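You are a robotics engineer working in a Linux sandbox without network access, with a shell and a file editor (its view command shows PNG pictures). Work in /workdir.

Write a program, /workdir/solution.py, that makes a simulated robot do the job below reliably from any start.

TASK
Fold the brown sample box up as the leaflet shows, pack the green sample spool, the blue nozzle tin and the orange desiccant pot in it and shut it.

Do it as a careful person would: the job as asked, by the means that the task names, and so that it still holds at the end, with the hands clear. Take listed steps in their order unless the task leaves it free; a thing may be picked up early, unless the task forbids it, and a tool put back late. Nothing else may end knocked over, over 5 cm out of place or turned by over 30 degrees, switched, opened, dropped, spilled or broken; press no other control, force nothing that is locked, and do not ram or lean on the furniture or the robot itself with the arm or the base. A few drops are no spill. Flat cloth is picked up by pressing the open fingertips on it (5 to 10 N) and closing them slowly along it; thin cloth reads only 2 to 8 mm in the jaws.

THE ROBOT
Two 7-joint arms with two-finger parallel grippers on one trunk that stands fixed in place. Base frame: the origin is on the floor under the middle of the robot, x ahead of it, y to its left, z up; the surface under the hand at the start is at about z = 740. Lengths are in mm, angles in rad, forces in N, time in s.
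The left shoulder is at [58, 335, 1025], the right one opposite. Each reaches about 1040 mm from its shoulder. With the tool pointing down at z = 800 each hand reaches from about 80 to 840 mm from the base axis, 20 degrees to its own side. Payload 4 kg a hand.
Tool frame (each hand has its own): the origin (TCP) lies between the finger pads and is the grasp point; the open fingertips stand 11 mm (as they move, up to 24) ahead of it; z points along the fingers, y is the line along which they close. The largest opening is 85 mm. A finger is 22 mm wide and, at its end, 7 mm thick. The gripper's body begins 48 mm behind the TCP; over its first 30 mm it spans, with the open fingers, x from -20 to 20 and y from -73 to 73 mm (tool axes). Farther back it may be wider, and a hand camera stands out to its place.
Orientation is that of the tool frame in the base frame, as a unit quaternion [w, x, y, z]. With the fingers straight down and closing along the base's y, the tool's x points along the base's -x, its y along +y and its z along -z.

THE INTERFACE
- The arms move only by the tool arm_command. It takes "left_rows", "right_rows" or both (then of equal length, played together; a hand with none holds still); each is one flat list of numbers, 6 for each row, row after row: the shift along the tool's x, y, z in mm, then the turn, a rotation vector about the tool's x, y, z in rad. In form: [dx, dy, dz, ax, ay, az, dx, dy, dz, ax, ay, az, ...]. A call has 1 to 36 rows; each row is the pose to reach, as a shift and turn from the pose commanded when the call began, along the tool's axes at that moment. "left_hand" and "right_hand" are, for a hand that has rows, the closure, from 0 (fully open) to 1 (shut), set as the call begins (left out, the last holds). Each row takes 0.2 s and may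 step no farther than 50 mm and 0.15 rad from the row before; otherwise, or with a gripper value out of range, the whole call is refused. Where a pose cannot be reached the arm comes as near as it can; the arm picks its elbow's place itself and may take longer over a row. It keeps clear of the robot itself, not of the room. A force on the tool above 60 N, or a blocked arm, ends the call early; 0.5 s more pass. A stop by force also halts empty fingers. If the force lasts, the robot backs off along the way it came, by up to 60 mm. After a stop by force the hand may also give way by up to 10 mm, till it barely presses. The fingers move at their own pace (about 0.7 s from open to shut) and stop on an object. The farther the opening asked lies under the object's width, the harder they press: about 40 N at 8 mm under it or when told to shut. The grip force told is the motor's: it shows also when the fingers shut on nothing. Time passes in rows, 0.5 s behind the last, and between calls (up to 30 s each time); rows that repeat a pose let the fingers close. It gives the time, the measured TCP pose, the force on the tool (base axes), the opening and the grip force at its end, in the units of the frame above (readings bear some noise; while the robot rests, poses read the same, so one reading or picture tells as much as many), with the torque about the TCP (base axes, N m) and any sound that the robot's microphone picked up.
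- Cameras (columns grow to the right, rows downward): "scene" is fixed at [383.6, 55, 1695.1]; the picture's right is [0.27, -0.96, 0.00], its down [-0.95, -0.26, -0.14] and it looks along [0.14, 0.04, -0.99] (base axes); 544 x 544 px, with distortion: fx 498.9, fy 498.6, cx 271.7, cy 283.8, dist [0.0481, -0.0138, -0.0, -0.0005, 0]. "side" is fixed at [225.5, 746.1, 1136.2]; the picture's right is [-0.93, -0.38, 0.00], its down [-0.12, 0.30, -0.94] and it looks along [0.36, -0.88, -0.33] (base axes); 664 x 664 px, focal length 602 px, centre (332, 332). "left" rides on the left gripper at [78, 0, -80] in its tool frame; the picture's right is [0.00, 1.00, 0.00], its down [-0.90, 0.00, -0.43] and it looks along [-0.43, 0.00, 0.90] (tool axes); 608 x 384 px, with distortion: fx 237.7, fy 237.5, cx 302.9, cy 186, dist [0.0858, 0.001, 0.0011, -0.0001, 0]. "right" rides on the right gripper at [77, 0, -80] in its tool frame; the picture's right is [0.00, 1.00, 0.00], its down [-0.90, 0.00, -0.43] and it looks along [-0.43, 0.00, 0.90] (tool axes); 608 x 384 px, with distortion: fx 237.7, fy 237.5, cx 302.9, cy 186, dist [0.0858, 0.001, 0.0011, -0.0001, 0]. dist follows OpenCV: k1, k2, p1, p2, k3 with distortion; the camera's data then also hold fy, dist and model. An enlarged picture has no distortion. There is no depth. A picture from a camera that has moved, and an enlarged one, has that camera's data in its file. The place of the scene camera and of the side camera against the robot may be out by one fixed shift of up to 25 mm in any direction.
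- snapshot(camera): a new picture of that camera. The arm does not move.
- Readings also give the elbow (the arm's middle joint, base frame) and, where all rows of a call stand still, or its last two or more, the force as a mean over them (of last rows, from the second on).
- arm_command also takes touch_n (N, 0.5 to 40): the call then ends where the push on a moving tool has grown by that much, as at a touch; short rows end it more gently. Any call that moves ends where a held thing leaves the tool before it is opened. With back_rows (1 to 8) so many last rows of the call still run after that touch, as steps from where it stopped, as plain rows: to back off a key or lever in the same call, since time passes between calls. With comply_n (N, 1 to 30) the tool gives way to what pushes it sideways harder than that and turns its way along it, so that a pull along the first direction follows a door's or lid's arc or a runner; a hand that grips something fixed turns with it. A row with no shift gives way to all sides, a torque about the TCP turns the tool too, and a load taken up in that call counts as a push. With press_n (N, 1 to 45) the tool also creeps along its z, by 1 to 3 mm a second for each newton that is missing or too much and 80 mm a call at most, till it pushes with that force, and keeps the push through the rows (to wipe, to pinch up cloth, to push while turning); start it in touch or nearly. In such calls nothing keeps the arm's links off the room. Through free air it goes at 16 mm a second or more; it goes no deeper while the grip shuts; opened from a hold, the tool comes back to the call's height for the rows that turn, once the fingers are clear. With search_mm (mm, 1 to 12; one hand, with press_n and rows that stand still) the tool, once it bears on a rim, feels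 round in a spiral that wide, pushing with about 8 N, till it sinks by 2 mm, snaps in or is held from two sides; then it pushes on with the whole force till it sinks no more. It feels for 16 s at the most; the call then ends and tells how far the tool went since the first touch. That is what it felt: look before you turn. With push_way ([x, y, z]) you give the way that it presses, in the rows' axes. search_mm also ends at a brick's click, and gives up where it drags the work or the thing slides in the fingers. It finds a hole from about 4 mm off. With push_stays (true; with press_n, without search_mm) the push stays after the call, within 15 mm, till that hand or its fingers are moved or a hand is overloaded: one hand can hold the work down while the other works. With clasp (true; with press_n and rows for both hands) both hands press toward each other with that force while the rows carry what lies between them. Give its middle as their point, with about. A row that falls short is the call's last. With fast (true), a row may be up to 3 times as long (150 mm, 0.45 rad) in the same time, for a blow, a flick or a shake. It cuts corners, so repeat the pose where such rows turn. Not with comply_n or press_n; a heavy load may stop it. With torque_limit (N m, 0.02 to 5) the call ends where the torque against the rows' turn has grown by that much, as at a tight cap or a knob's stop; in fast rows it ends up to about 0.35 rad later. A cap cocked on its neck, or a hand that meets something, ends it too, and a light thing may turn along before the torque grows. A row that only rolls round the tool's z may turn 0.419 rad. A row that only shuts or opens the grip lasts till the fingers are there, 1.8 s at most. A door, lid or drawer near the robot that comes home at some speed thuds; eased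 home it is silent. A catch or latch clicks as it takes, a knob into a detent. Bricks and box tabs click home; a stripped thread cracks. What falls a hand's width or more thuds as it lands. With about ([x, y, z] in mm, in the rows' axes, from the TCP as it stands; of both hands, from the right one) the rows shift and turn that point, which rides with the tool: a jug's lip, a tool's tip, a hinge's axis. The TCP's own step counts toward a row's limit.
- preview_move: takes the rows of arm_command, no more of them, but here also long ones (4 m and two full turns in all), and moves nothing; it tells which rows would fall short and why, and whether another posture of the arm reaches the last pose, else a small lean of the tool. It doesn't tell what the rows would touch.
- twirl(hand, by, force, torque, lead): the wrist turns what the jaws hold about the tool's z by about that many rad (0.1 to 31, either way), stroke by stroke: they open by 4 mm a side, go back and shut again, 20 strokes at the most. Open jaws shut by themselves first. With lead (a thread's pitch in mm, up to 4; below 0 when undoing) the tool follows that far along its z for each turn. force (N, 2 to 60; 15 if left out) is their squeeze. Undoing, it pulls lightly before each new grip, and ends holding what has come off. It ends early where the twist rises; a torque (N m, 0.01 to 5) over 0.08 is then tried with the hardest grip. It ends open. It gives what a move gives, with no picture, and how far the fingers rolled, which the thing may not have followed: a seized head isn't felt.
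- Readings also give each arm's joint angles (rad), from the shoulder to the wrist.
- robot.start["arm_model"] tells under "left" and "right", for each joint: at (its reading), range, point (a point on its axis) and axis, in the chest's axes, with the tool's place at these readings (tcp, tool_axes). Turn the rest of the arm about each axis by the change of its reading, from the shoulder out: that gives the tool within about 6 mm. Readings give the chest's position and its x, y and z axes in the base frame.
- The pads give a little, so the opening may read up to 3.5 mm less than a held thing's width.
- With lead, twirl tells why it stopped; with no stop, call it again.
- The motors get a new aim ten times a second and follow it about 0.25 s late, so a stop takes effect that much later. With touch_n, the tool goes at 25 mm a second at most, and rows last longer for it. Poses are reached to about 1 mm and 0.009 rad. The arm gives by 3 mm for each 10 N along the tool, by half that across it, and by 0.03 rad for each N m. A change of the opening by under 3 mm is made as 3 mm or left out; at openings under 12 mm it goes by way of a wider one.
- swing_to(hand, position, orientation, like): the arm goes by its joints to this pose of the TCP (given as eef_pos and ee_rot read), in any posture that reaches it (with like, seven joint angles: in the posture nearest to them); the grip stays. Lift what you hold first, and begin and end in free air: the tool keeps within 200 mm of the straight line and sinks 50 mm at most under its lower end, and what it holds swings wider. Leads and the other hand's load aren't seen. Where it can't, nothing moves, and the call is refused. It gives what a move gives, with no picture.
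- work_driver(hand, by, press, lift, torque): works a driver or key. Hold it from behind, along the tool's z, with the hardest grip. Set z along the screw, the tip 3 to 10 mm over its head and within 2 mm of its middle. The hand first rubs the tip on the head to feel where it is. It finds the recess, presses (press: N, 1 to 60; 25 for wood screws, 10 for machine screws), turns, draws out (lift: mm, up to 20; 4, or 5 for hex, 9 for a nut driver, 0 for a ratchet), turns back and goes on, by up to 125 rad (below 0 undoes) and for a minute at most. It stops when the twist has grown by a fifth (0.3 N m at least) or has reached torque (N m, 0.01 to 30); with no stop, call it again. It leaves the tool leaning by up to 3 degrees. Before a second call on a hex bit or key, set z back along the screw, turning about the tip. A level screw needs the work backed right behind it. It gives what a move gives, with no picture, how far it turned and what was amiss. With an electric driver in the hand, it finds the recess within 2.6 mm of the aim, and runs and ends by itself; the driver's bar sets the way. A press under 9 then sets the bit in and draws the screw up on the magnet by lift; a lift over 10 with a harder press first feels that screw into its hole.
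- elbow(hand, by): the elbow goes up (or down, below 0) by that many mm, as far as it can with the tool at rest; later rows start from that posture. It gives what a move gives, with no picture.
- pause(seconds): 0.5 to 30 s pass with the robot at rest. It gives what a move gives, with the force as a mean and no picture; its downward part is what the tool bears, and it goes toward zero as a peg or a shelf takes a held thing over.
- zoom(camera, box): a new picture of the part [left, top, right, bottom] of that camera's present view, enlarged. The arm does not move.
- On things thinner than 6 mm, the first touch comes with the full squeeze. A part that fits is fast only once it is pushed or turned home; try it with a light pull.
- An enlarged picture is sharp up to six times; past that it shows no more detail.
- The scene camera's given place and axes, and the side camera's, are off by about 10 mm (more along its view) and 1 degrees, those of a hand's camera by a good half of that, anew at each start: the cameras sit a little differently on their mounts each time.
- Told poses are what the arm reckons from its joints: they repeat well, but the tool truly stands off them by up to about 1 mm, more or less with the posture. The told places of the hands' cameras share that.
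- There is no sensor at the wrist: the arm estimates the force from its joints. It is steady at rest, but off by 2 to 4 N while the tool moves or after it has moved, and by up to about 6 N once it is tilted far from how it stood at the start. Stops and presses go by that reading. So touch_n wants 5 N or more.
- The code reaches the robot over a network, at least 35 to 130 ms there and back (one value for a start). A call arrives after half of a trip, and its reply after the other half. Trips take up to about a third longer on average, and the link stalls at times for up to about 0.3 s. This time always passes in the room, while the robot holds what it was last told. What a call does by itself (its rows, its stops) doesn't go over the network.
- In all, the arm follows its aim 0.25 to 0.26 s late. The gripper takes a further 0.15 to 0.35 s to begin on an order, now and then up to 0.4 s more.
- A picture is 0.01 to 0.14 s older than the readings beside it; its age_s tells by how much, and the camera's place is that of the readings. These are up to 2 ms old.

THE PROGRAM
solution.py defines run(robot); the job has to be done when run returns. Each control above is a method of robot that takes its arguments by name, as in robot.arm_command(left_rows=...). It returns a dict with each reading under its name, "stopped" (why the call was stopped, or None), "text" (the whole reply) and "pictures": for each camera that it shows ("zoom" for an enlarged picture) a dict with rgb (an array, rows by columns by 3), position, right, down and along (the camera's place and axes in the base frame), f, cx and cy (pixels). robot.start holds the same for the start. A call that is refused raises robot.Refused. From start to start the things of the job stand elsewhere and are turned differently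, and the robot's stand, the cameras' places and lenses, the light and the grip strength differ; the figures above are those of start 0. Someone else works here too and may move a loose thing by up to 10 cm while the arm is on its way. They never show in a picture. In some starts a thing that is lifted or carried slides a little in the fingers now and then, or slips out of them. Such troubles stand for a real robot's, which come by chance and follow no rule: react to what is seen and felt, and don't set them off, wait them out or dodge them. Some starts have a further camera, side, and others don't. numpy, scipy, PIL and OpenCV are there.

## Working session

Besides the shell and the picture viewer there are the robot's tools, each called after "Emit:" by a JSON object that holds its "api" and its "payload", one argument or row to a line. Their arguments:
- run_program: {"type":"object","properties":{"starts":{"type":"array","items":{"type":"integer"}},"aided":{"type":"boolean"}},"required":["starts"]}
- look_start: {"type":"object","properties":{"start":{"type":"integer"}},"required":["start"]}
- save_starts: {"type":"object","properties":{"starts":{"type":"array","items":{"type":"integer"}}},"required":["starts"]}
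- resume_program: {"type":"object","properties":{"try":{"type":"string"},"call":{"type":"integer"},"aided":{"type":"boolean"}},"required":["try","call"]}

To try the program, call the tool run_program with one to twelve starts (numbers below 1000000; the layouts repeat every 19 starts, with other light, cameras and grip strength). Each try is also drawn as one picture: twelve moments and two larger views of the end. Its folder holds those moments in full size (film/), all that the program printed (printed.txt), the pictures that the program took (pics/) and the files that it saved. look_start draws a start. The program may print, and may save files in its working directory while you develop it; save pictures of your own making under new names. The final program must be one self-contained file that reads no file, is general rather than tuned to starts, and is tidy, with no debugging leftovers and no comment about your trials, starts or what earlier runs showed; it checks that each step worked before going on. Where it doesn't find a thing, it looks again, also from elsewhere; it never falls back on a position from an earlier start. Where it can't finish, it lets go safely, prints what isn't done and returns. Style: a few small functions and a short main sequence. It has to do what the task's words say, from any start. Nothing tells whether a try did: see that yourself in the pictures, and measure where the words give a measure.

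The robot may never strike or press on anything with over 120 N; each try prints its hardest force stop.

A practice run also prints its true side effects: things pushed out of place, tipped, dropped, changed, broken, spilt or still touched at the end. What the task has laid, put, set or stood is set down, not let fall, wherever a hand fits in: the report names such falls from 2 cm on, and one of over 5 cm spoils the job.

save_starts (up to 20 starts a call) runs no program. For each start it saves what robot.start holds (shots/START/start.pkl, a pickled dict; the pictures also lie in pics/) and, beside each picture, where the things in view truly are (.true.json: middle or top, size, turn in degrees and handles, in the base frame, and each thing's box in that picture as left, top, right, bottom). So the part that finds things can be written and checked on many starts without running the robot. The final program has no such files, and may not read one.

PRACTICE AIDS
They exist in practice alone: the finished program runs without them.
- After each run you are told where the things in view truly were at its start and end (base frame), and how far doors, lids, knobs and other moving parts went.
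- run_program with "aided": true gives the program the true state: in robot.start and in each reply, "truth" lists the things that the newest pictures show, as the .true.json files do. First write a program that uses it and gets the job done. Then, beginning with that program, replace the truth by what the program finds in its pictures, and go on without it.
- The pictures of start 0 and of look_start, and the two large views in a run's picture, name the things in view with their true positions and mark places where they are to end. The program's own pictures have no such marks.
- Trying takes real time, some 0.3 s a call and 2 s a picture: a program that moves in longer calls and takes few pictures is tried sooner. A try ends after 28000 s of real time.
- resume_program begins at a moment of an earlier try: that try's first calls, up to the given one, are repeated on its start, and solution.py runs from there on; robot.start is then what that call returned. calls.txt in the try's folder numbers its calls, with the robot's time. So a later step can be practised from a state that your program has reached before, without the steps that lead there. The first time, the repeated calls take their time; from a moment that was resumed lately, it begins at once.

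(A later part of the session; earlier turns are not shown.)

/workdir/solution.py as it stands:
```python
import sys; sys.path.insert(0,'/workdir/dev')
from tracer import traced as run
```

```bash
cd /workdir && ls && cat dev/build.sh dev/traced.sh && wc -l parts/*.py
```

```text
backup
dev
parts
pics
runs
shots
solution.py
start0
#!/bin/bash
# concatenates the parts into the self-contained program
cd /workdir; python3 - <<'P'
import glob
open('solution.py','w').write('\n\n'.join(open(f).read() for f in sorted(glob.glob('parts/*.py'))))
P
python3 -c "import solution" && wc solution.py
#!/bin/bash
printf "import sys; sys.path.insert(0,'/workdir/dev')\nfrom tracer import traced as run\n" > /workdir/solution.py
  101 parts/a_geom.py
  226 parts/b_arms.py
  271 parts/c_sight.py
  146 parts/c_zscene.py
  377 parts/d_steps.py
  250 parts/e_main.py
 1371 total
```

```bash
cd /workdir && cat parts/a_geom.py parts/b_arms.py
```

```text
"""Folds the sample box, packs it and shuts it.

Lengths are in mm, angles in degrees, and heights count from the table top.  The box
frame has its origin in the middle of the box's floor, x to the right, y toward the lid.
A pose is [x, y, z, heading, lean x, lean y]: the tip of the shut fingers, the side
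that the hand's camera is on, and the way that the hand leans over from upright.
"""
import contextlib
import copy
import itertools
import re
from collections import namedtuple

import cv2
import numpy as np
from scipy.optimize import least_squares
from scipy.spatial.transform import Rotation

HANDS = ('left', 'right')
TABLE = 740.
TIP = 24.           # the shut fingertips stand this far ahead of the TCP
FINGER = 11.        # half the width of a finger


class Trouble(Exception):
    """A step did not go as planned."""


# ---------------------------------------------------------------- geometry

def sin(angle):
    return np.sin(np.radians(angle))


def cos(angle):
    return np.cos(np.radians(angle))


def wrap(angle):
    return (angle + 180) % 360 - 180


def bearing(vector):
    return np.degrees(np.arctan2(vector[..., 1], vector[..., 0]))


def unit(angle):
    return np.array([cos(angle), sin(angle)])


def spin(points, angle):
    """Points turned about the upright axis."""
    points = np.array(points, float)
    points[..., :2] = points[..., :2] @ np.array([unit(angle), unit(angle + 90)])
    return points


def tool_axes(poses):
    """The tool's axes, as columns, for one pose or many."""
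    heading, lean_x, lean_y = np.radians(np.asarray(poses, float)[..., 3:]).T
    zero = 0 * heading
    lean = Rotation.from_rotvec(np.transpose([-lean_y, lean_x, zero]))
    return (lean * Rotation.from_rotvec(np.transpose([zero, zero, heading]))).as_matrix() * [1, -1, -1]


def raised(pose, height):
    return np.r_[pose[:2], max(pose[2], height), pose[3:]]


def refine(path, step=45., turn=8.):
    """The path cut into pieces no longer than step and turn, without its first pose."""
    pieces = []
    for a, b in zip(path[:-1], path[1:]):
        d = b - a
        n = int(max(np.linalg.norm(d[:3]) / step, (abs(d[3]) + np.linalg.norm(d[4:])) / turn)) + 1
        pieces.append(np.linspace(a, b, n + 1)[1:])
    return np.concatenate(pieces)


class Frame:
    """A place and a heading on the table."""

    def __init__(self, x, y, yaw):
        self.origin, self.yaw = np.array([x, y, 0.]), yaw

    def world(self, points):
        return self.origin + spin(points, self.yaw)

    def local(self, points):
        return spin(np.asarray(points) - self.origin, -self.yaw)

    def part(self, x, y, yaw):
        """The frame that stands at x, y and yaw in this one."""
        return Frame(*self.world([x, y, 0])[:2], self.yaw + yaw)

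    def near(self, other, mm):
        """Whether no part of the box would lie much farther apart than this in the two frames."""
        return np.linalg.norm(self.origin - other.origin) + 2 * abs(wrap(self.yaw - other.yaw)) < mm

    def pose(self, point, heading, lean=(0, 0)):
        return np.r_[self.world(point), self.yaw + heading, spin(lean, self.yaw)]
# ---------------------------------------------------------------- the arms

SHOULDER = {'left': np.array([58., 335., 285.]), 'right': np.array([58., -335., 285.])}
PARK = {'left': np.array([350., 400., 170.]), 'right': np.array([350., -400., 170.])}
UPPER_ARM, FOREARM, WRIST = 420.8, 314.3, 333.5
ELBOW_UP = 0, 0.2, 0, 2.1, 0, 0.9       # the first six joints of a parked arm
TRAVEL = 95.        # the fingertips cross the work at this height
# Balls that cover a hand: place in the tool's axes, from the fingertips, radius, and shift along y as it opens.
HAND = np.array([[x, y * side, -z, radius, share * side] for side in (-1, 1) for x, y, z, radius, share in
                 [(-5, 3, 7, 7, .5), (5, 3, 7, 7, .5), (0, 3, 22, 11, .5), (0, 8, 38, 13, .5), (0, 24, 52, 18, .4),
                  (0, 46, 76, 21, .1), (56, 25, 162, 23, 0)]]
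                + [[0, 0, -80, 30, 0], [-36, 0, -116, 24, 0], [80, 0, -108, 24, 0], [52, 0, -130, 14, 0]]
                + [[0, 0, -z, 40, 0] for z in range(115, 270, 30)] + [[0, 0, -300, 46, 0], [0, 0, -WRIST, 50, 0]])
RADII = np.r_[HAND[:, 3], [52, 56, 60, 60, 60, 60, 64, 64]]


def outreach(hand, poses):
    """From the shoulder to the wrist."""
    return poses[..., :3] - WRIST * tool_axes(poses)[..., 2] - SHOULDER[hand]


def twist(hand, poses):
    """How far the wrist is turned from the middle of its range."""
    return poses[..., 3] - bearing(outreach(hand, poses))


def unwound(hand, path):
    """The path, with the whole turns that keep the wrist nearest to the middle of its range."""
    path = np.array(path, float)
    path[..., 3] -= 360 * np.round(np.mean(twist(hand, path)) / 360)
    return path


def arm_balls(hand, poses, opening=0.):
    """The middles of the balls that cover the hand and its arm, at each pose."""
    out = outreach(hand, poses)
    span = np.linalg.norm(out, axis=1, keepdims=True)
    along = out / span
    side = np.cross([0, 0, 1], along)
    side /= np.linalg.norm(side, axis=1, keepdims=True)
    foot = np.minimum((UPPER_ARM ** 2 - FOREARM ** 2 + span ** 2) / (2 * span), UPPER_ARM)
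    swivel = -0.07 * twist(hand, poses)[:, None] - SHOULDER[hand][1] / 48
    elbow = along * foot + np.sqrt(UPPER_ARM ** 2 - foot ** 2) * (
        cos(swivel) * np.cross(along, side) + sin(swivel) * side)
    arm = [out + (elbow - out) * t for t in np.arange(1, 8) / 7] + [elbow * 0.75]
    places = HAND[:, :3] + np.outer(HAND[:, 4], [0, opening, 0])
    fingers = poses[:, None, :3] + np.einsum('nij,mj->nmi', tool_axes(poses), places)
    return np.concatenate([fingers, SHOULDER[hand] + np.stack(arm, 1)], 1)


def gap(balls, others, radii):
    """The least room between an arm's balls and other balls."""
    a, b = balls.reshape(-1, 3), others.reshape(-1, 3)
    squares = (a * a).sum(1)[:, None] + (b * b).sum(1) - 2 * a @ b.T
    return (np.sqrt(abs(squares)) - np.resize(RADII, len(a))[:, None] - np.resize(radii, len(b))).min()


def compliance(hand, pose):
    """The matrix that tells by how many mm the fingertips give for each newton."""
    out = outreach(hand, pose)
    span = np.linalg.norm(out)
    give = span / 850 * np.outer([0.39, 0, 1], [0.39, 0, 1]) + np.diag([0.74, span / 620, 0])
    return spin(spin(give, bearing(out)).T, bearing(out))


def pressing(hand, pose, force):
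    """The aim that makes fingertips at this pose push with this force."""
    return pose + np.r_[compliance(hand, pose) @ force, 0, 0, 0]


def parked(hand, pose):
    """The pose at the side from which the hand comes to this one, and to which it returns."""
    return np.r_[PARK[hand], bearing(PARK[hand] - SHOULDER[hand]) + 0.85 * twist(hand, pose), 0, 0]


def way_in(hand, pose, height=TRAVEL):
    return [raised(parked(hand, pose), height), raised(pose, height), pose]


class Arms:
    """Moves the hands through poses and keeps the latest readings."""

    def __init__(self, robot):
        self.robot, self.reading, self.clicks, self.aim = robot, robot.start, 0, {}
        for hand, sense in zip(HANDS, (-1, 1)):
            wrist = np.degrees(self.reading[hand + '_joint angles'][6])
            self.aim[hand] = np.array([0, 0, 0, sense * wrist, 0, 0])
            self.aim[hand] = self.pose(hand)

    def pose(self, hand):
        """Where the hand is measured to be."""
        axes = Rotation.from_quat(np.roll(self.reading[hand + '_ee_rot'], -1)).as_matrix()
        tip = self.reading[hand + '_eef_pos'] + TIP * axes[:, 2] - [0, 0, TABLE]
        lean = np.degrees(np.arccos(np.clip(-axes[2, 2], -1, 1))) * unit(bearing(-axes[:, 2]))
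        upright = tool_axes([0, 0, 0, 0, *lean]).T @ axes[:, 0]
        near = self.aim[hand][3]
        return np.r_[tip, near + wrap(-bearing(upright) - near), lean]

    def give(self, hand):
        """How far the hand is pushed off its aim: a measure of the force on it."""
        return (self.pose(hand) - self.aim[hand])[:3]

    def opening(self, hand):
        return self.reading[hand + '_gripper_width']

    def call(self, control, **arguments):
        try:
            self.reading = getattr(self.robot, control)(**arguments)
        except self.robot.Refused as refusal:
            raise Trouble(refusal) from None
        self.clicks += ''.join(re.findall('heard:.*', self.reading['text'])).count('click')
        return self.reading

    def rows(self, hand, poses):
        start, axes = tool_axes(self.aim[hand]), tool_axes(poses)
        shift = poses[:, :3] - TIP * axes[..., 2] - (self.aim[hand][:3] - TIP * start[:, 2])
        return np.c_[shift @ start, Rotation.from_matrix(start.T @ axes).as_rotvec()].ravel().tolist()

    def move(self, paths, openings=None, step=45., carrying=False, **options):
        """Runs each hand through its poses, all in the same calls."""
        paths = {h: refine(np.vstack([self.aim[h], p]), step) for h, p in paths.items()}
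        count = max(map(len, paths.values()))
        paths = {h: np.vstack([p] + [p[-1]] * (count - len(p))) for h, p in paths.items()}
        grips = {h + '_hand': 1 - mm / 85 for h, mm in (openings or {}).items()}
        while count:
            turned = np.max([abs(p[:, 3:] - self.aim[h][3:]).sum(1) for h, p in paths.items()], 0)
            n = min(36, count, *np.flatnonzero(turned > 165))
            rows = {h + '_rows': self.rows(h, p[:n]) for h, p in paths.items()}
            self.call('arm_command', **rows, **grips, **options)
            self.aim.update({h: p[n - 1] for h, p in paths.items()})
            stop = self.reading['stopped'] or ''
            short = re.search(r'(\w+) hand out of reach.*?row (\d+)', self.reading['text'])
            if short and not stop:
                self.aim.update({h: p[int(short[2]) - 1] for h, p in paths.items()}, **{short[1]: self.pose(short[1])})
                raise Trouble('a pose is out of reach')
            if stop:
                self.aim.update({h: self.pose(h) for h in paths})
                if carrying or 'left the tool' not in stop:
                    raise Trouble(stop)
                done = int(re.search(r'row (\d+)', stop)[1]) - 1
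                return self.move({h: p[done:] for h, p in paths.items()}, openings, step, **options)
            paths, count = {h: p[n:] for h, p in paths.items()}, count - n

    def grip(self, hand, opening):
        self.move({hand: [self.aim[hand]] * 2}, {hand: opening})

    def wait(self, seconds):
        self.call('pause', seconds=seconds)

    def away(self, hand):
        return np.linalg.norm(self.aim[hand][:2] - PARK[hand][:2]) > 5

    def park(self, *hands, height=TRAVEL):
        """Lifts the hands and takes them to the sides, one after the other; one that is hindered tries again later."""
        for hand in filter(self.away, hands * 3):
            with contextlib.suppress(Trouble):
                self.move({hand: way_in(hand, self.aim[hand], height)[1::-1]})
                self.settle(hand)
        if any(map(self.away, hands)):
            raise Trouble('a hand cannot get clear')

    def settle(self, hand):
        """Gives a parked arm that has gone over its shoulder, or is off its aim, its usual posture again."""
        joints, axes = self.reading[hand + '_joint angles'], tool_axes(self.aim[hand])
        if joints[1] < 0 or np.linalg.norm(self.give(hand)) > 2.5:
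            self.call('swing_to', hand=hand, position=(self.aim[hand][:3] - TIP * axes[:, 2] + [0, 0, TABLE]).tolist(),
                      orientation=np.roll(Rotation.from_matrix(axes).as_quat(), 1).tolist(), like=[*ELBOW_UP, joints[6]])

    def can_follow(self, *plans):
        """Whether the robot finds that parked hands, coming in one after the other, reach all of their plans."""
        ways = [refine(np.array([self.aim[plan.hand], *way_in(plan.hand, plan.path[0], plan.height)]), 400, 60) for plan in plans]
        count, rows = sum(map(len, ways)), {}
        for index, (plan, way) in enumerate(zip(plans, ways)):
            way = np.vstack([self.aim[plan.hand]] * sum(map(len, ways[:index])) + [way] + [way[-1]] * 36)[:count]
            steps = np.linspace(0, len(plan.path) - 1, min(36 - count, 16)).round().astype(int) * (plan is plans[-1])
            rows[plan.hand + '_rows'] = self.rows(plan.hand, np.vstack([way, plan.path[steps]]))
        with contextlib.suppress(self.robot.Refused):
            return 'short by' not in self.robot.preview_move(**rows)['text']

    def enter(self, hand, pose, opening=0., height=TRAVEL):
        """Brings a parked hand to above the pose."""
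        self.move({hand: way_in(hand, pose, height)[:2]}, {hand: opening})


def strain(hand, path, obstacles):
    """How awkward the path is for this arm; infinite where it can't be done."""
    wrists = outreach(hand, path)
    span = np.linalg.norm(wrists, axis=1)
    room = gap(arm_balls(hand, path), obstacles[:, :3], obstacles[:, 3])
    if span.max() > 715 or span.min() < 280 or room < 0 or path[:, 0].min() < 200:
        return np.inf
    return (max(0, span.max() - 660) ** 2 / 150 + max(0, 12 - room) + np.linalg.norm(path[:, 4:], axis=1).max() / 3
            + (abs(twist(hand, path)).max() / 120) ** 4 + span.max() / 200 + max(0, 200 - wrists[:, 0].min()) ** 2 / 200)


Plan = namedtuple('Plan', 'cost hand choice path height balls')


def ranked(options, obstacles, height=TRAVEL):
    """Plans for either hand from options, (cost, choice, path), the easiest first."""
    plans = []
    for (cost, choice, path), hand in itertools.product(options, HANDS):
        path = unwound(hand, path)
        cost += strain(hand, path, obstacles)
        if np.isfinite(cost):
            sweep = [refine(np.array(way_in(hand, path[0], height)), 45, 30), refine(np.vstack([path[0], path]), 40, 10)]
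            plans.append(Plan(cost, hand, choice, path, height, arm_balls(hand, np.vstack(sweep))))
    if not plans:
        raise Trouble('no hand can get there')
    return sorted(plans, key=lambda plan: plan.cost)


def best_pair(workers, holders, mismatch, least):
    """The working and holding hand that go best together with more than the least room: cost, room and both plans."""
    best = np.inf, 0, None, None
    for work in workers:
        for hold in holders:
            if work.cost + hold.cost >= best[0]:
                break
            cost = work.cost + hold.cost + mismatch(work.choice, hold.path[0])
            if hold.hand != work.hand and cost < best[0]:
                room = gap(work.balls, arm_balls(hold.hand, hold.path), RADII)
                cost += max(0, 35 - room) ** 2 / 40 if room > least else np.inf
                if cost < best[0]:
                    best = cost, room, work, hold
    return best
```

```bash
cd /workdir && cat parts/c_sight.py parts/c_zscene.py
```

```text
# ---------------------------------------------------------------- the shapes

# Each panel's parent, the way it points from its crease, and its outline, flat, from that crease on.
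# The middle panels are given by their right half, the paired ones by the right one.
MIDDLE = {'floor': (None, 90, [(91.5, -69), (91.5, 69)]),
          'front wall': ('floor', -90, [(92.5, -69), (92.5, -110.1)]),
          'wall top': ('front wall', -90, [(88.3, -110.1), (88, -116.9)]),
          'inner wall': ('wall top', -90, [(88, -116.9), (85.5, -155)]),
          'back wall': ('floor', 90, [(91.3, 69), (91.3, 110.2)]),
          'lid': ('back wall', 90, [(87, 110.2), (87, 238)]),
          'flap': ('lid', 90, [(81.5, 238), (70.5, 270.3)])}
PAIRED = {'side': ('floor', 0, [(91.5, -65.7), (132.3, -65.7), (132.3, 65.7), (91.5, 65.7)]),
          'front ear': ('side', -90, [(94.4, -65.7), (94.4, -117.5), (120, -117.5), (130.3, -97.5), (130.3, -65.7)]),
          'back ear': ('side', 90, [(94.4, 65.7), (94.4, 113.5), (121, 113.5), (130.3, 94), (130.3, 65.7)]),
          'wing': ('lid', 0, [(87, 116.2), (93, 117.5), (100, 123), (113, 141), (119, 153), (119, 219), (87, 231)]),
          'tab': ('inner wall', -90, [(33, -155), (35, -157.6), (65, -157.6), (67, -155)])}
SIDES = {'left': -1, 'right': 1}
PANELS = {name: (parent, way, np.vstack([half, np.flipud(half) * [-1, 1]])) for name, (parent, way, half) in MIDDLE.items()}
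PANELS.update({f'{hand} {name}': (parent if parent in MIDDLE else f'{hand} {parent}', 90 + side * (way - 90),
                                  np.multiply(outline, [side, 1]))
               for name, (parent, way, outline) in PAIRED.items() for hand, side in SIDES.items()})


def prism(outline, low, high):
    return np.array([np.column_stack([outline, [z] * len(outline)]) for z in (low, high)])


def folded(bends):
    """The corners of each panel's two faces in the box frame, when the creases are bent by these angles."""
    moves, panels = {None: (np.eye(3), 0)}, {}
    for name, (parent, way, outline) in PANELS.items():
        (axes, shift), root = moves[parent], np.append(outline[0], 1.5)
        turn = cv2.Rodrigues(np.append(unit(way - 90), 0) * np.radians(bends.get(name, 0)))[0]
        axes, shift = moves[name] = axes @ turn, shift + axes @ (root - turn @ root)
        panels[name] = prism(outline, 0, 3) @ axes.T + shift
    return panels


def disc(radius):
    return radius * unit(np.arange(0, 360, 15)).T


def oblong(length, width):
    return np.array([(1, 1), (-1, 1), (-1, -1), (1, -1)]) * [length / 2, width / 2]


# ---------------------------------------------------------------- pictures

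GRAIN = 2.          # the size of a pixel in a plan of the table


class Lens:
    """What is learnt about a camera: how far its told place is off, turn and shift, and how it shows the table."""

    def __init__(self):
        self.error, self.white = np.zeros(6), None


class View:
    """A picture, as its warmth, greenness and light against the table's, and a mask of what is known in it."""

    def __init__(self, picture, lens):
        red, green, blue = cv2.split(np.log(cv2.GaussianBlur(np.float32(picture['rgb']), (0, 0), 0.7) + 6))
        tones = np.dstack([red - blue, green - (red + blue) / 2, green])
        if lens.white is None:
            bright = tones[green > np.percentile(green, 55)]
            lens.white = np.median(bright[bright[:, 0] < np.percentile(bright[:, 0], 60)], axis=0)
        self.picture, self.error, self.tones, self.known = picture, lens.error, tones - lens.white, 0 * green

    def camera(self):
        axes = np.array([self.picture[k] for k in ('right', 'down', 'along')])
        return (self.picture['position'] - [0, 0, TABLE] + self.error[3:] @ axes,
                cv2.Rodrigues(np.radians(self.error[:3]))[0] @ axes)

    def pixels(self, points):
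        position, axes = self.camera()
        x, y, depth = np.moveaxis((points - position) @ axes.T, -1, 0)
        x, y = x / np.maximum(depth, 1), y / np.maximum(depth, 1)
        k1, k2, p1, p2, k3 = self.picture.get('dist', [0] * 5)
        r = np.minimum(x * x + y * y, 3)
        gain = 1 + r * (k1 + r * (k2 + r * k3))
        x, y = x * gain + 2 * p1 * x * y + p2 * (r + 2 * x * x), y * gain + 2 * p2 * x * y + p1 * (r + 2 * y * y)
        return np.stack([self.picture['cx'] + self.picture['f'] * x,
                         self.picture['cy'] + self.picture.get('fy', self.picture['f']) * y], -1)

    def shadow(self, points):
        """The places on the table that these points hide."""
        position = self.camera()[0]
        return (position + (points - position) * position[2] / (position[2] - points[..., 2:]))[..., :2]

    def plan(self, likeness, middle, reach):
        """A likeness, and what is known, laid flat on the table round middle, with x along the rows."""
        steps = GRAIN * np.arange(-(reach // GRAIN), reach // GRAIN + 1)
        x, y = np.meshgrid(middle[0] + steps, middle[1] + steps)
        pixels = self.pixels(np.dstack([x, y, 0 * x]))
        return likeness(*cv2.split(sample(self.tones, pixels))), sample(self.known, pixels)

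    def cover(self, frame, solids):
        """A mask of what these solids hide."""
        mask = 0 * self.known
        for corners in solids:
            paint(mask, self.pixels(frame.world(corners)), 1)
        return mask


def sample(image, pixels):
    return cv2.remap(image, np.float32(pixels), None, cv2.INTER_LINEAR)


def paint(canvas, corners, value):
    hull = cv2.convexHull(np.int32(np.round(corners.reshape(-1, 2) * 16)))
    cv2.fillConvexPoly(canvas, hull, value, shift=4)


def morph(plan, operation, mm):
    size = int(mm / GRAIN) | 1
    return cv2.morphologyEx(plan, operation, cv2.getStructuringElement(cv2.MORPH_ELLIPSE, (size, size)))


def ramp(values, none, full):
    return np.clip((values - none) / (full - none), 0, 1)


def brown(warm, green, light):
    return ramp(warm, 0.14, 0.32) * ramp(warm, 1., 0.8) * ramp(light, -2.2, -1.8)


def blue(warm, green, light):
    return morph(ramp(warm, -0.16, -0.34) * ramp(green, 0.2, 0.1), cv2.MORPH_CLOSE, 38)


def black(warm, green, light):
    grey = ramp(warm, 0.26, 0.12) * ramp(green, 0.26, 0.14)
    return morph(ramp(morph(light * grey, cv2.MORPH_BLACKHAT, 74), 0.25, 0.55), cv2.MORPH_CLOSE, 18)


def dark(warm, green, light):
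    return morph(ramp(np.percentile(light, 70) - light, 0.7, 1.), cv2.MORPH_CLOSE, 18)


def white(warm, green, light):
    """Small bright faces with something written on them."""
    face = morph(light, cv2.MORPH_CLOSE, 8)
    bright = ramp(morph(face, cv2.MORPH_TOPHAT, 46), 0.03, 0.11) * ramp(light, -0.9, -0.6) * ramp(abs(warm), 0.22, 0.14)
    return bright * morph(ramp(face - light, 0.03, 0.08), cv2.MORPH_DILATE, 30)


def lettered(warm, green, light):
    strokes = ramp(morph(light, cv2.MORPH_BLACKHAT, 4), 0.04, 0.08) * ramp(morph(warm, cv2.MORPH_DILATE, 10), 0.3, 0.2)
    return morph(morph(morph(strokes, cv2.MORPH_CLOSE, 8), cv2.MORPH_OPEN, 6), cv2.MORPH_DILATE, 26)


def bare(warm, green, light):
    return np.float32((morph(light, cv2.MORPH_GRADIENT, 4) < 0.15) & (abs(warm) < 0.14) & (green < 0.1) & (light > -0.55))


def stencil(view, frame, solids, reach):
    """Weights that compare the plan of these solids with a rim round them."""
    half = int(reach // GRAIN)
    inside = np.zeros((2 * half + 1, 2 * half + 1), np.float32)
    for corners in solids:
        paint(inside, (view.shadow(frame.world(corners)) - frame.origin[:2]) / GRAIN + half, 1)
    rim = morph(inside, cv2.MORPH_DILATE, 18) - inside
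    return inside / max(inside.sum(), 1) - rim / max(rim.sum(), 1)


def match(view, likeness, solids, middle, stray, yaws):
    """The frame within stray of middle in which the solids best cover the likeness, and how well, up to 1."""
    reach = max(np.linalg.norm(view.shadow(middle + c) - middle[:2], axis=-1).max() for c in solids) + 30
    plan, known = view.plan(likeness, middle, reach + stray)
    found = []
    for yaw in yaws:
        scores = cv2.matchTemplate(plan * (1 - known), stencil(view, Frame(*middle[:2], yaw), solids, reach), cv2.TM_CCORR)
        _, score, _, place = cv2.minMaxLoc(scores)
        found.append((Frame(*middle[:2] + GRAIN * np.subtract(place, len(scores) // 2), yaw), score))
    return max(found, key=lambda entry: entry[1])


def outline_hits(view, frame, panels, reach):
    """Points on the box's outline, the outward normal at each in the picture, and where along it the card ends."""
    points, aheads = [], []
    for corners in panels:
        for a, b in zip(corners.swapaxes(0, 1), np.roll(corners, -1, 1).swapaxes(0, 1)):
            length = np.linalg.norm(b[0] - a[0])
            for t in np.arange(3, length - 2, 5):
                points.append(a + (b - a) * t / length)
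                aheads.append(points[-1][0] + (b - a)[0] / length)
    points = np.array(points)
    faces = view.pixels(frame.world(points))
    normals = unit(bearing(view.pixels(frame.world(aheads)) - faces[:, 0]) + 90).T
    across = lambda image, middles, steps: sample(image, middles[:, None] + normals[:, None] * np.c_[steps])
    beside = across(view.cover(frame, panels), faces.mean(1), [-5, -3, 3, 5]) @ [0.5, 0.5, -0.5, -0.5]
    normals *= np.sign(beside)[:, None]
    outer = np.arange(len(points)), np.einsum('nfk,nk->nf', faces, normals).argmax(1)
    steps = np.arange(-reach - 1, reach + 1.1, 0.25)
    warm = np.clip(across(view.tones, faces[outer], steps)[..., 0], -0.1, 0.7)
    drop = warm[:, :-8] - warm[:, 8:]
    peak = np.maximum(drop - 0.7 * drop.max(1, keepdims=True), 0)
    ends = peak @ steps[4:-4] / (peak.sum(1) + 1e-9)
    within, beyond = across(view.tones, faces[outer] + normals * ends[:, None], [-3, 3]).transpose(1, 2, 0)
    good = (abs(beside) > 0.9) & (drop.max(1) > 0.12) & (brown(*within) > 0.5) & beyond.any(0)
    return points[outer][good], normals[good], (np.sum(faces[outer] * normals, 1) + ends)[good]


CAMERA_ERROR = np.array([1, 1, 1, 12, 12, 12])      # how far a camera is usually off


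def fit_box(views, frame, bends, errors=()):
    """The frame that lays the box's outline on the views; the cameras' errors are fitted with it."""
    def adopt(guess):
        for error, values in zip(errors, guess[3:].reshape(-1, 6)):
            error[:] = values
        return Frame(*guess[:3])

    def costs(guess):
        box = adopt(guess)
        miss = np.concatenate([np.sum(view.pixels(box.world(points)) * normals, 1) - ends
                               for view, (points, normals, ends) in zip(views, hits)])
        return np.r_[miss / np.hypot(1, 4 * miss / reach) ** 0.75, (guess[:3] - start) / 50,
                     3 * (guess[3:].reshape(-1, 6) / CAMERA_ERROR).ravel()]

    start = np.r_[frame.origin[:2], frame.yaw]
    guess = np.concatenate([start, *errors])
    for reach in (12, 8, 5, 3, 2) if errors else (8, 4, 2):
        hits = [outline_hits(view, adopt(guess), folded(bends).values(), reach) for view in views]
        guess = least_squares(costs, guess).x
    return adopt(guess)


# Each item's length, width and height, its place in the box, its likeness from afar and in a hand's shade, and its shape.
Item = namedtuple('Item', 'size place far near shape')
SPOOL, TIN, POT = 'green sample spool', 'blue nozzle tin', 'orange desiccant pot'
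ITEMS = {TIN: Item((59, 39, 20), (10, 10), blue, blue, prism(oblong(58, 38), 10, 20)),
         SPOOL: Item((56, 56, 24), (-46, 10), black, dark, prism(disc(28), 0, 24)),
         POT: Item((35, 35, 28), (56, 10), white, lettered, prism(disc(17), 28, 28))}


def bulk(item):
    return [prism(oblong(*item.size[:2]) * 1.1, 0, item.size[2])]


def find_item(view, item, likeness, middle, stray):
    """The item's frame within stray of middle, or None; it is then known in the view."""
    yaws = range(0, 180, 3) if item.size[0] != item.size[1] else [0]
    frame, _ = match(view, likeness, [item.shape], middle, stray, yaws[::4])
    frame, score = match(view, likeness, [item.shape], frame.origin, 16, yaws)
    if score > 0.55:
        view.known = np.maximum(view.known, view.cover(frame, bulk(item)))
        return frame


def clear_top(view, box, items):
    """The corners of the oblong of table round the flat blank on which nothing but the items stands."""
    view.known = np.max([view.cover(box, folded({}).values())]
                        + [view.cover(frame, bulk(ITEMS[name])) for name, frame in items.items()], 0)
    plan, known = view.plan(bare, box.origin, 500)
    clear = morph(np.maximum(plan, morph(known, cv2.MORPH_DILATE, 18)), cv2.MORPH_CLOSE, 4)
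    clear, middle = cv2.morphologyEx(clear, cv2.MORPH_OPEN, np.ones((31, 31))), len(clear) // 2
    run = lambda shares: middle + np.array([-np.argmax(np.r_[shares[middle::-1], 0] < 0.8),
                                            np.argmax(np.r_[shares[middle:], 0] < 0.8)])
    rows = run(clear[:, middle - 10:middle + 50].mean(1))
    columns = run(clear[slice(*rows)].mean(0))
    rows = run(clear[:, slice(*columns)].mean(1))
    return box.origin[:2] + GRAIN * (np.c_[columns, rows] - middle)


def fit_bends(view, frame, bends, aims):
    """The bends, on the way from those given to the aims, with which the box best covers the card."""
    card = 2 * brown(*cv2.split(view.tones)) - 1
    stage = lambda t: {**bends, **{name: bends.get(name, 0) * (1 - t) + aim * t for name, aim in aims.items()}}
    return stage(max(np.linspace(0, 1, 13), key=lambda t: np.vdot(card, view.cover(frame, folded(stage(t)).values())) + 100 * t))
# ---------------------------------------------------------------- the scene

class Scene:
    """Where the box and the items are, how the box is folded, and where the table is clear."""

    def __init__(self, arms):
        self.arms, self.lenses = arms, {camera: Lens() for camera in ('scene', *HANDS)}
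        self.box, self.bends, self.top = Frame(520, 0, 0), {}, None
        self.items, self.in_sight, self.stowed = {}, {}, set()

    def view(self, camera):
        return View(self.arms.robot.snapshot(camera=camera)['pictures'][camera], self.lenses[camera])

    def close_up(self, wide):
        """The box, enlarged out of the scene camera's view."""
        pixels = wide.pixels(self.box.world(np.vstack([self.corners(), self.corners() * [1, 1, 0]])))
        half = np.clip(np.ptp(pixels, axis=0).max() / 2 + 22, len(wide.known) / 5.7, len(wide.known) / 2 - 1)
        middle = np.clip((pixels.min(0) + pixels.max(0)) / 2, half, len(wide.known) - half)
        reply = self.arms.robot.zoom(camera='scene', box=np.r_[middle - half, middle + half].astype(int).tolist())
        return View(reply['pictures']['zoom'], self.lenses['scene'])

    def hand_views(self, hand, target):
        """Pictures of a place from two spots and from opposite sides, which tell the hand camera's errors."""
        toward = target[:2] - SHOULDER[hand][:2]
        spot = SHOULDER[hand][:2] + toward * min(1, 580 / np.linalg.norm(toward))
        now, views = self.arms.aim[hand][3], []
        poses = sorted((unwound(hand, np.r_[spot, 260, self.box.yaw + heading, 0, 0]) for heading in (0, 180)),
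                       key=lambda pose: abs(pose[3] - now))
        for pose in [poses[0] + [*170 * unit(bearing(PARK[hand][:2] - spot)), 0, 0, 0, 0]] + poses:
            self.arms.move({hand: [pose] * 3}, {hand: 85})
            views.append(self.view(hand))
        self.arms.park(hand)
        return views

    def corners(self):
        return np.concatenate(list(folded(self.bends).values()), 1).reshape(-1, 3)

    def sighting(self, view, stray, turn=0, aims={}):
        """The frame, near the box's, in which it best covers the card in this view, and how well."""
        return match(view, brown, folded({**self.bends, **aims}).values(), self.box.origin, stray,
                     self.box.yaw + np.arange(-turn, turn + 1, 4))

    def locate(self, view, stray, turn, aims={}):
        """The box's frame as this view shows it, or None."""
        frame, score = self.sighting(view, stray, turn, aims)
        return fit_box([view], frame, {**self.bends, **aims}) if score > 0.3 else None

    def survey(self):
        """Finds the flat blank, and on it the errors of all cameras; then the items and the clear part of the table."""
        for _ in range(3):
            wide = self.view('scene')
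            rough = self.box = self.locate(wide, 300, 180) or self.box
            close = self.close_up(wide)
            views = [view for hand in HANDS for view in self.hand_views(hand, rough.world([0, 90, 0]))]
            self.box = self.locate(views[1], 300, 180) or rough
            self.lenses['scene'].error[3:] += wide.camera()[1] @ (self.box.origin - rough.origin)
            self.box = fit_box([close] + views, self.box, {}, [lens.error for lens in self.lenses.values()])
            if all(self.sighting(view, 4)[1] > 0.75 for view in (close, views[2], views[5])):
                items = self.find_items(wide, self.box.world([0, 55, 0])[:2] + [[-400], [400]])
                self.top = clear_top(wide, self.box, items)
                return self.look()
            self.lenses = {camera: Lens() for camera in self.lenses}
        raise Trouble('the flat box is not to be found')

    def find_items(self, view, area=None):
        """The items that stand in the oblong between these corners, or on the clear table and a little to its left."""
        area = self.top + [[-10, -10], [0, 120]] if area is None else area
        middle, size = Frame(*area.mean(0), 0), np.ptp(area, axis=0)
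        hands = [ball + prism(disc(radius + 5), -radius, radius) for hand, pose in self.arms.aim.items()
                 for ball, radius in zip(arm_balls(hand, pose[None], self.arms.opening(hand))[0], HAND[:, 3])]
        view.known = np.max([view.known, view.cover(Frame(0, 0, 0), hands), 1 - view.cover(middle, [prism(oblong(*size), 0, 0)])], 0)
        found = {name: find_item(view, item, item.far, middle.origin, size.max() / 2) for name, item in ITEMS.items()}
        return {name: frame for name, frame in found.items() if frame}

    def search(self, name):
        """Looks with the hands' cameras for an item that the scene camera doesn't show."""
        for hand in HANDS:
            for view in self.hand_views(hand, self.top.mean(0)):
                view.known[215:] = 1        # the hand's own fingers
                found = self.find_items(view)
                if name in found:
                    return self.items.setdefault(name, found[name])
        raise Trouble(f'the {name} is not to be found')

    def look(self, aims={}):
        """Finds the box and the items afresh, and how far the creases named in aims have come toward them."""
        wide = self.view('scene')
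        guess = max(({}, aims), key=lambda shape: self.sighting(wide, 130, 24, shape)[1]) if aims else {}
        box = self.locate(wide, 130, 24, guess) or self.locate(wide, 350, 180, guess)
        if not box:
            raise Trouble('the box is out of sight')
        self.box = box
        close = self.close_up(wide)
        self.box = fit_box([close], self.box, {**self.bends, **guess})
        if aims:
            self.bends = fit_bends(close, self.box, self.bends, aims)
            self.box = fit_box([close], self.box, self.bends)
        self.in_sight = {name: frame for name, frame in self.find_items(wide).items()
                         if name not in self.stowed or np.linalg.norm(frame.origin - self.box.origin) < 160}
        self.items = {name: self.box.part(*ITEMS[name].place, 90) for name in self.stowed} | self.in_sight

    def confirm(self):
        """Makes sure, with a hand about to come down, that the box is still in its place."""
        view = self.view('scene')
        if self.sighting(view, 130, 12)[1] > self.sighting(view, 4)[1] + 0.1:
            raise Trouble('the box has been moved')

    def packed(self, name):
        return name in self.items and all(abs(self.box.local(self.items[name].origin)[:2]) < (75, 52))

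    def placed(self, name):
        """Whether the item lies in the tray so that it leaves room for the others and for the lid."""
        (length, width, _), place = ITEMS[name][:2]
        return self.packed(name) and all(abs(self.box.local(self.items[name].origin)[:2] - place) < (8, 18)) and (
            length == width or abs(cos(self.items[name].yaw - self.box.yaw)) < 0.25)

    def balls(self, names):
        """Balls that cover these items."""
        return [[*self.items[name].world([x, 0, size[2] / 2]), size[1] / 2 + 2] for name in names
                for size in [ITEMS[name].size] for x in np.unique(np.array([-0.7, 0.7]) * (size[0] - size[1]))]

    def obstacles(self, but=None):
        """Balls that cover the loose items, and a huge one for all that stands behind the clear part of the table."""
        loose = [name for name in self.items if name != but and not self.packed(name)]
        return np.array(self.balls(loose) + [[self.top[1, 0] + 9000, 0, 0, 9000]])

    def allows(self, *plans):
        """Whether the robot agrees to these plans; in a scene without arms, steps are only rehearsed."""
        return not self.arms or self.arms.can_follow(*plans)

    def brink(self, point):
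        """Whether a finger that feels along the table toward this point might catch on something."""
        (front, right), (_, left) = self.top
        return abs(point[0] - front) < 10 or not right + 32 < point[1] < left - 32

    def passable(self, frames):
        """Whether the box can slide through these frames without running into anything."""
        hull = cv2.convexHull(np.float32(self.corners()[:, :2]))
        (_, right), (back, left) = self.top

        def room(frame):
            x, y, _ = frame.world(np.c_[hull[:, 0], 0 * hull[:, 0, 0]]).T
            return np.array([back - x.max(), y.min() - right, left - y.max()] + [
                -cv2.pointPolygonTest(hull, frame.local(ball[:3])[:2], True) - ball[3] for ball in self.obstacles()[:-1]])

        return np.all([room(frame) for frame in frames] >= np.minimum(room(self.box) - 1, 8))
```

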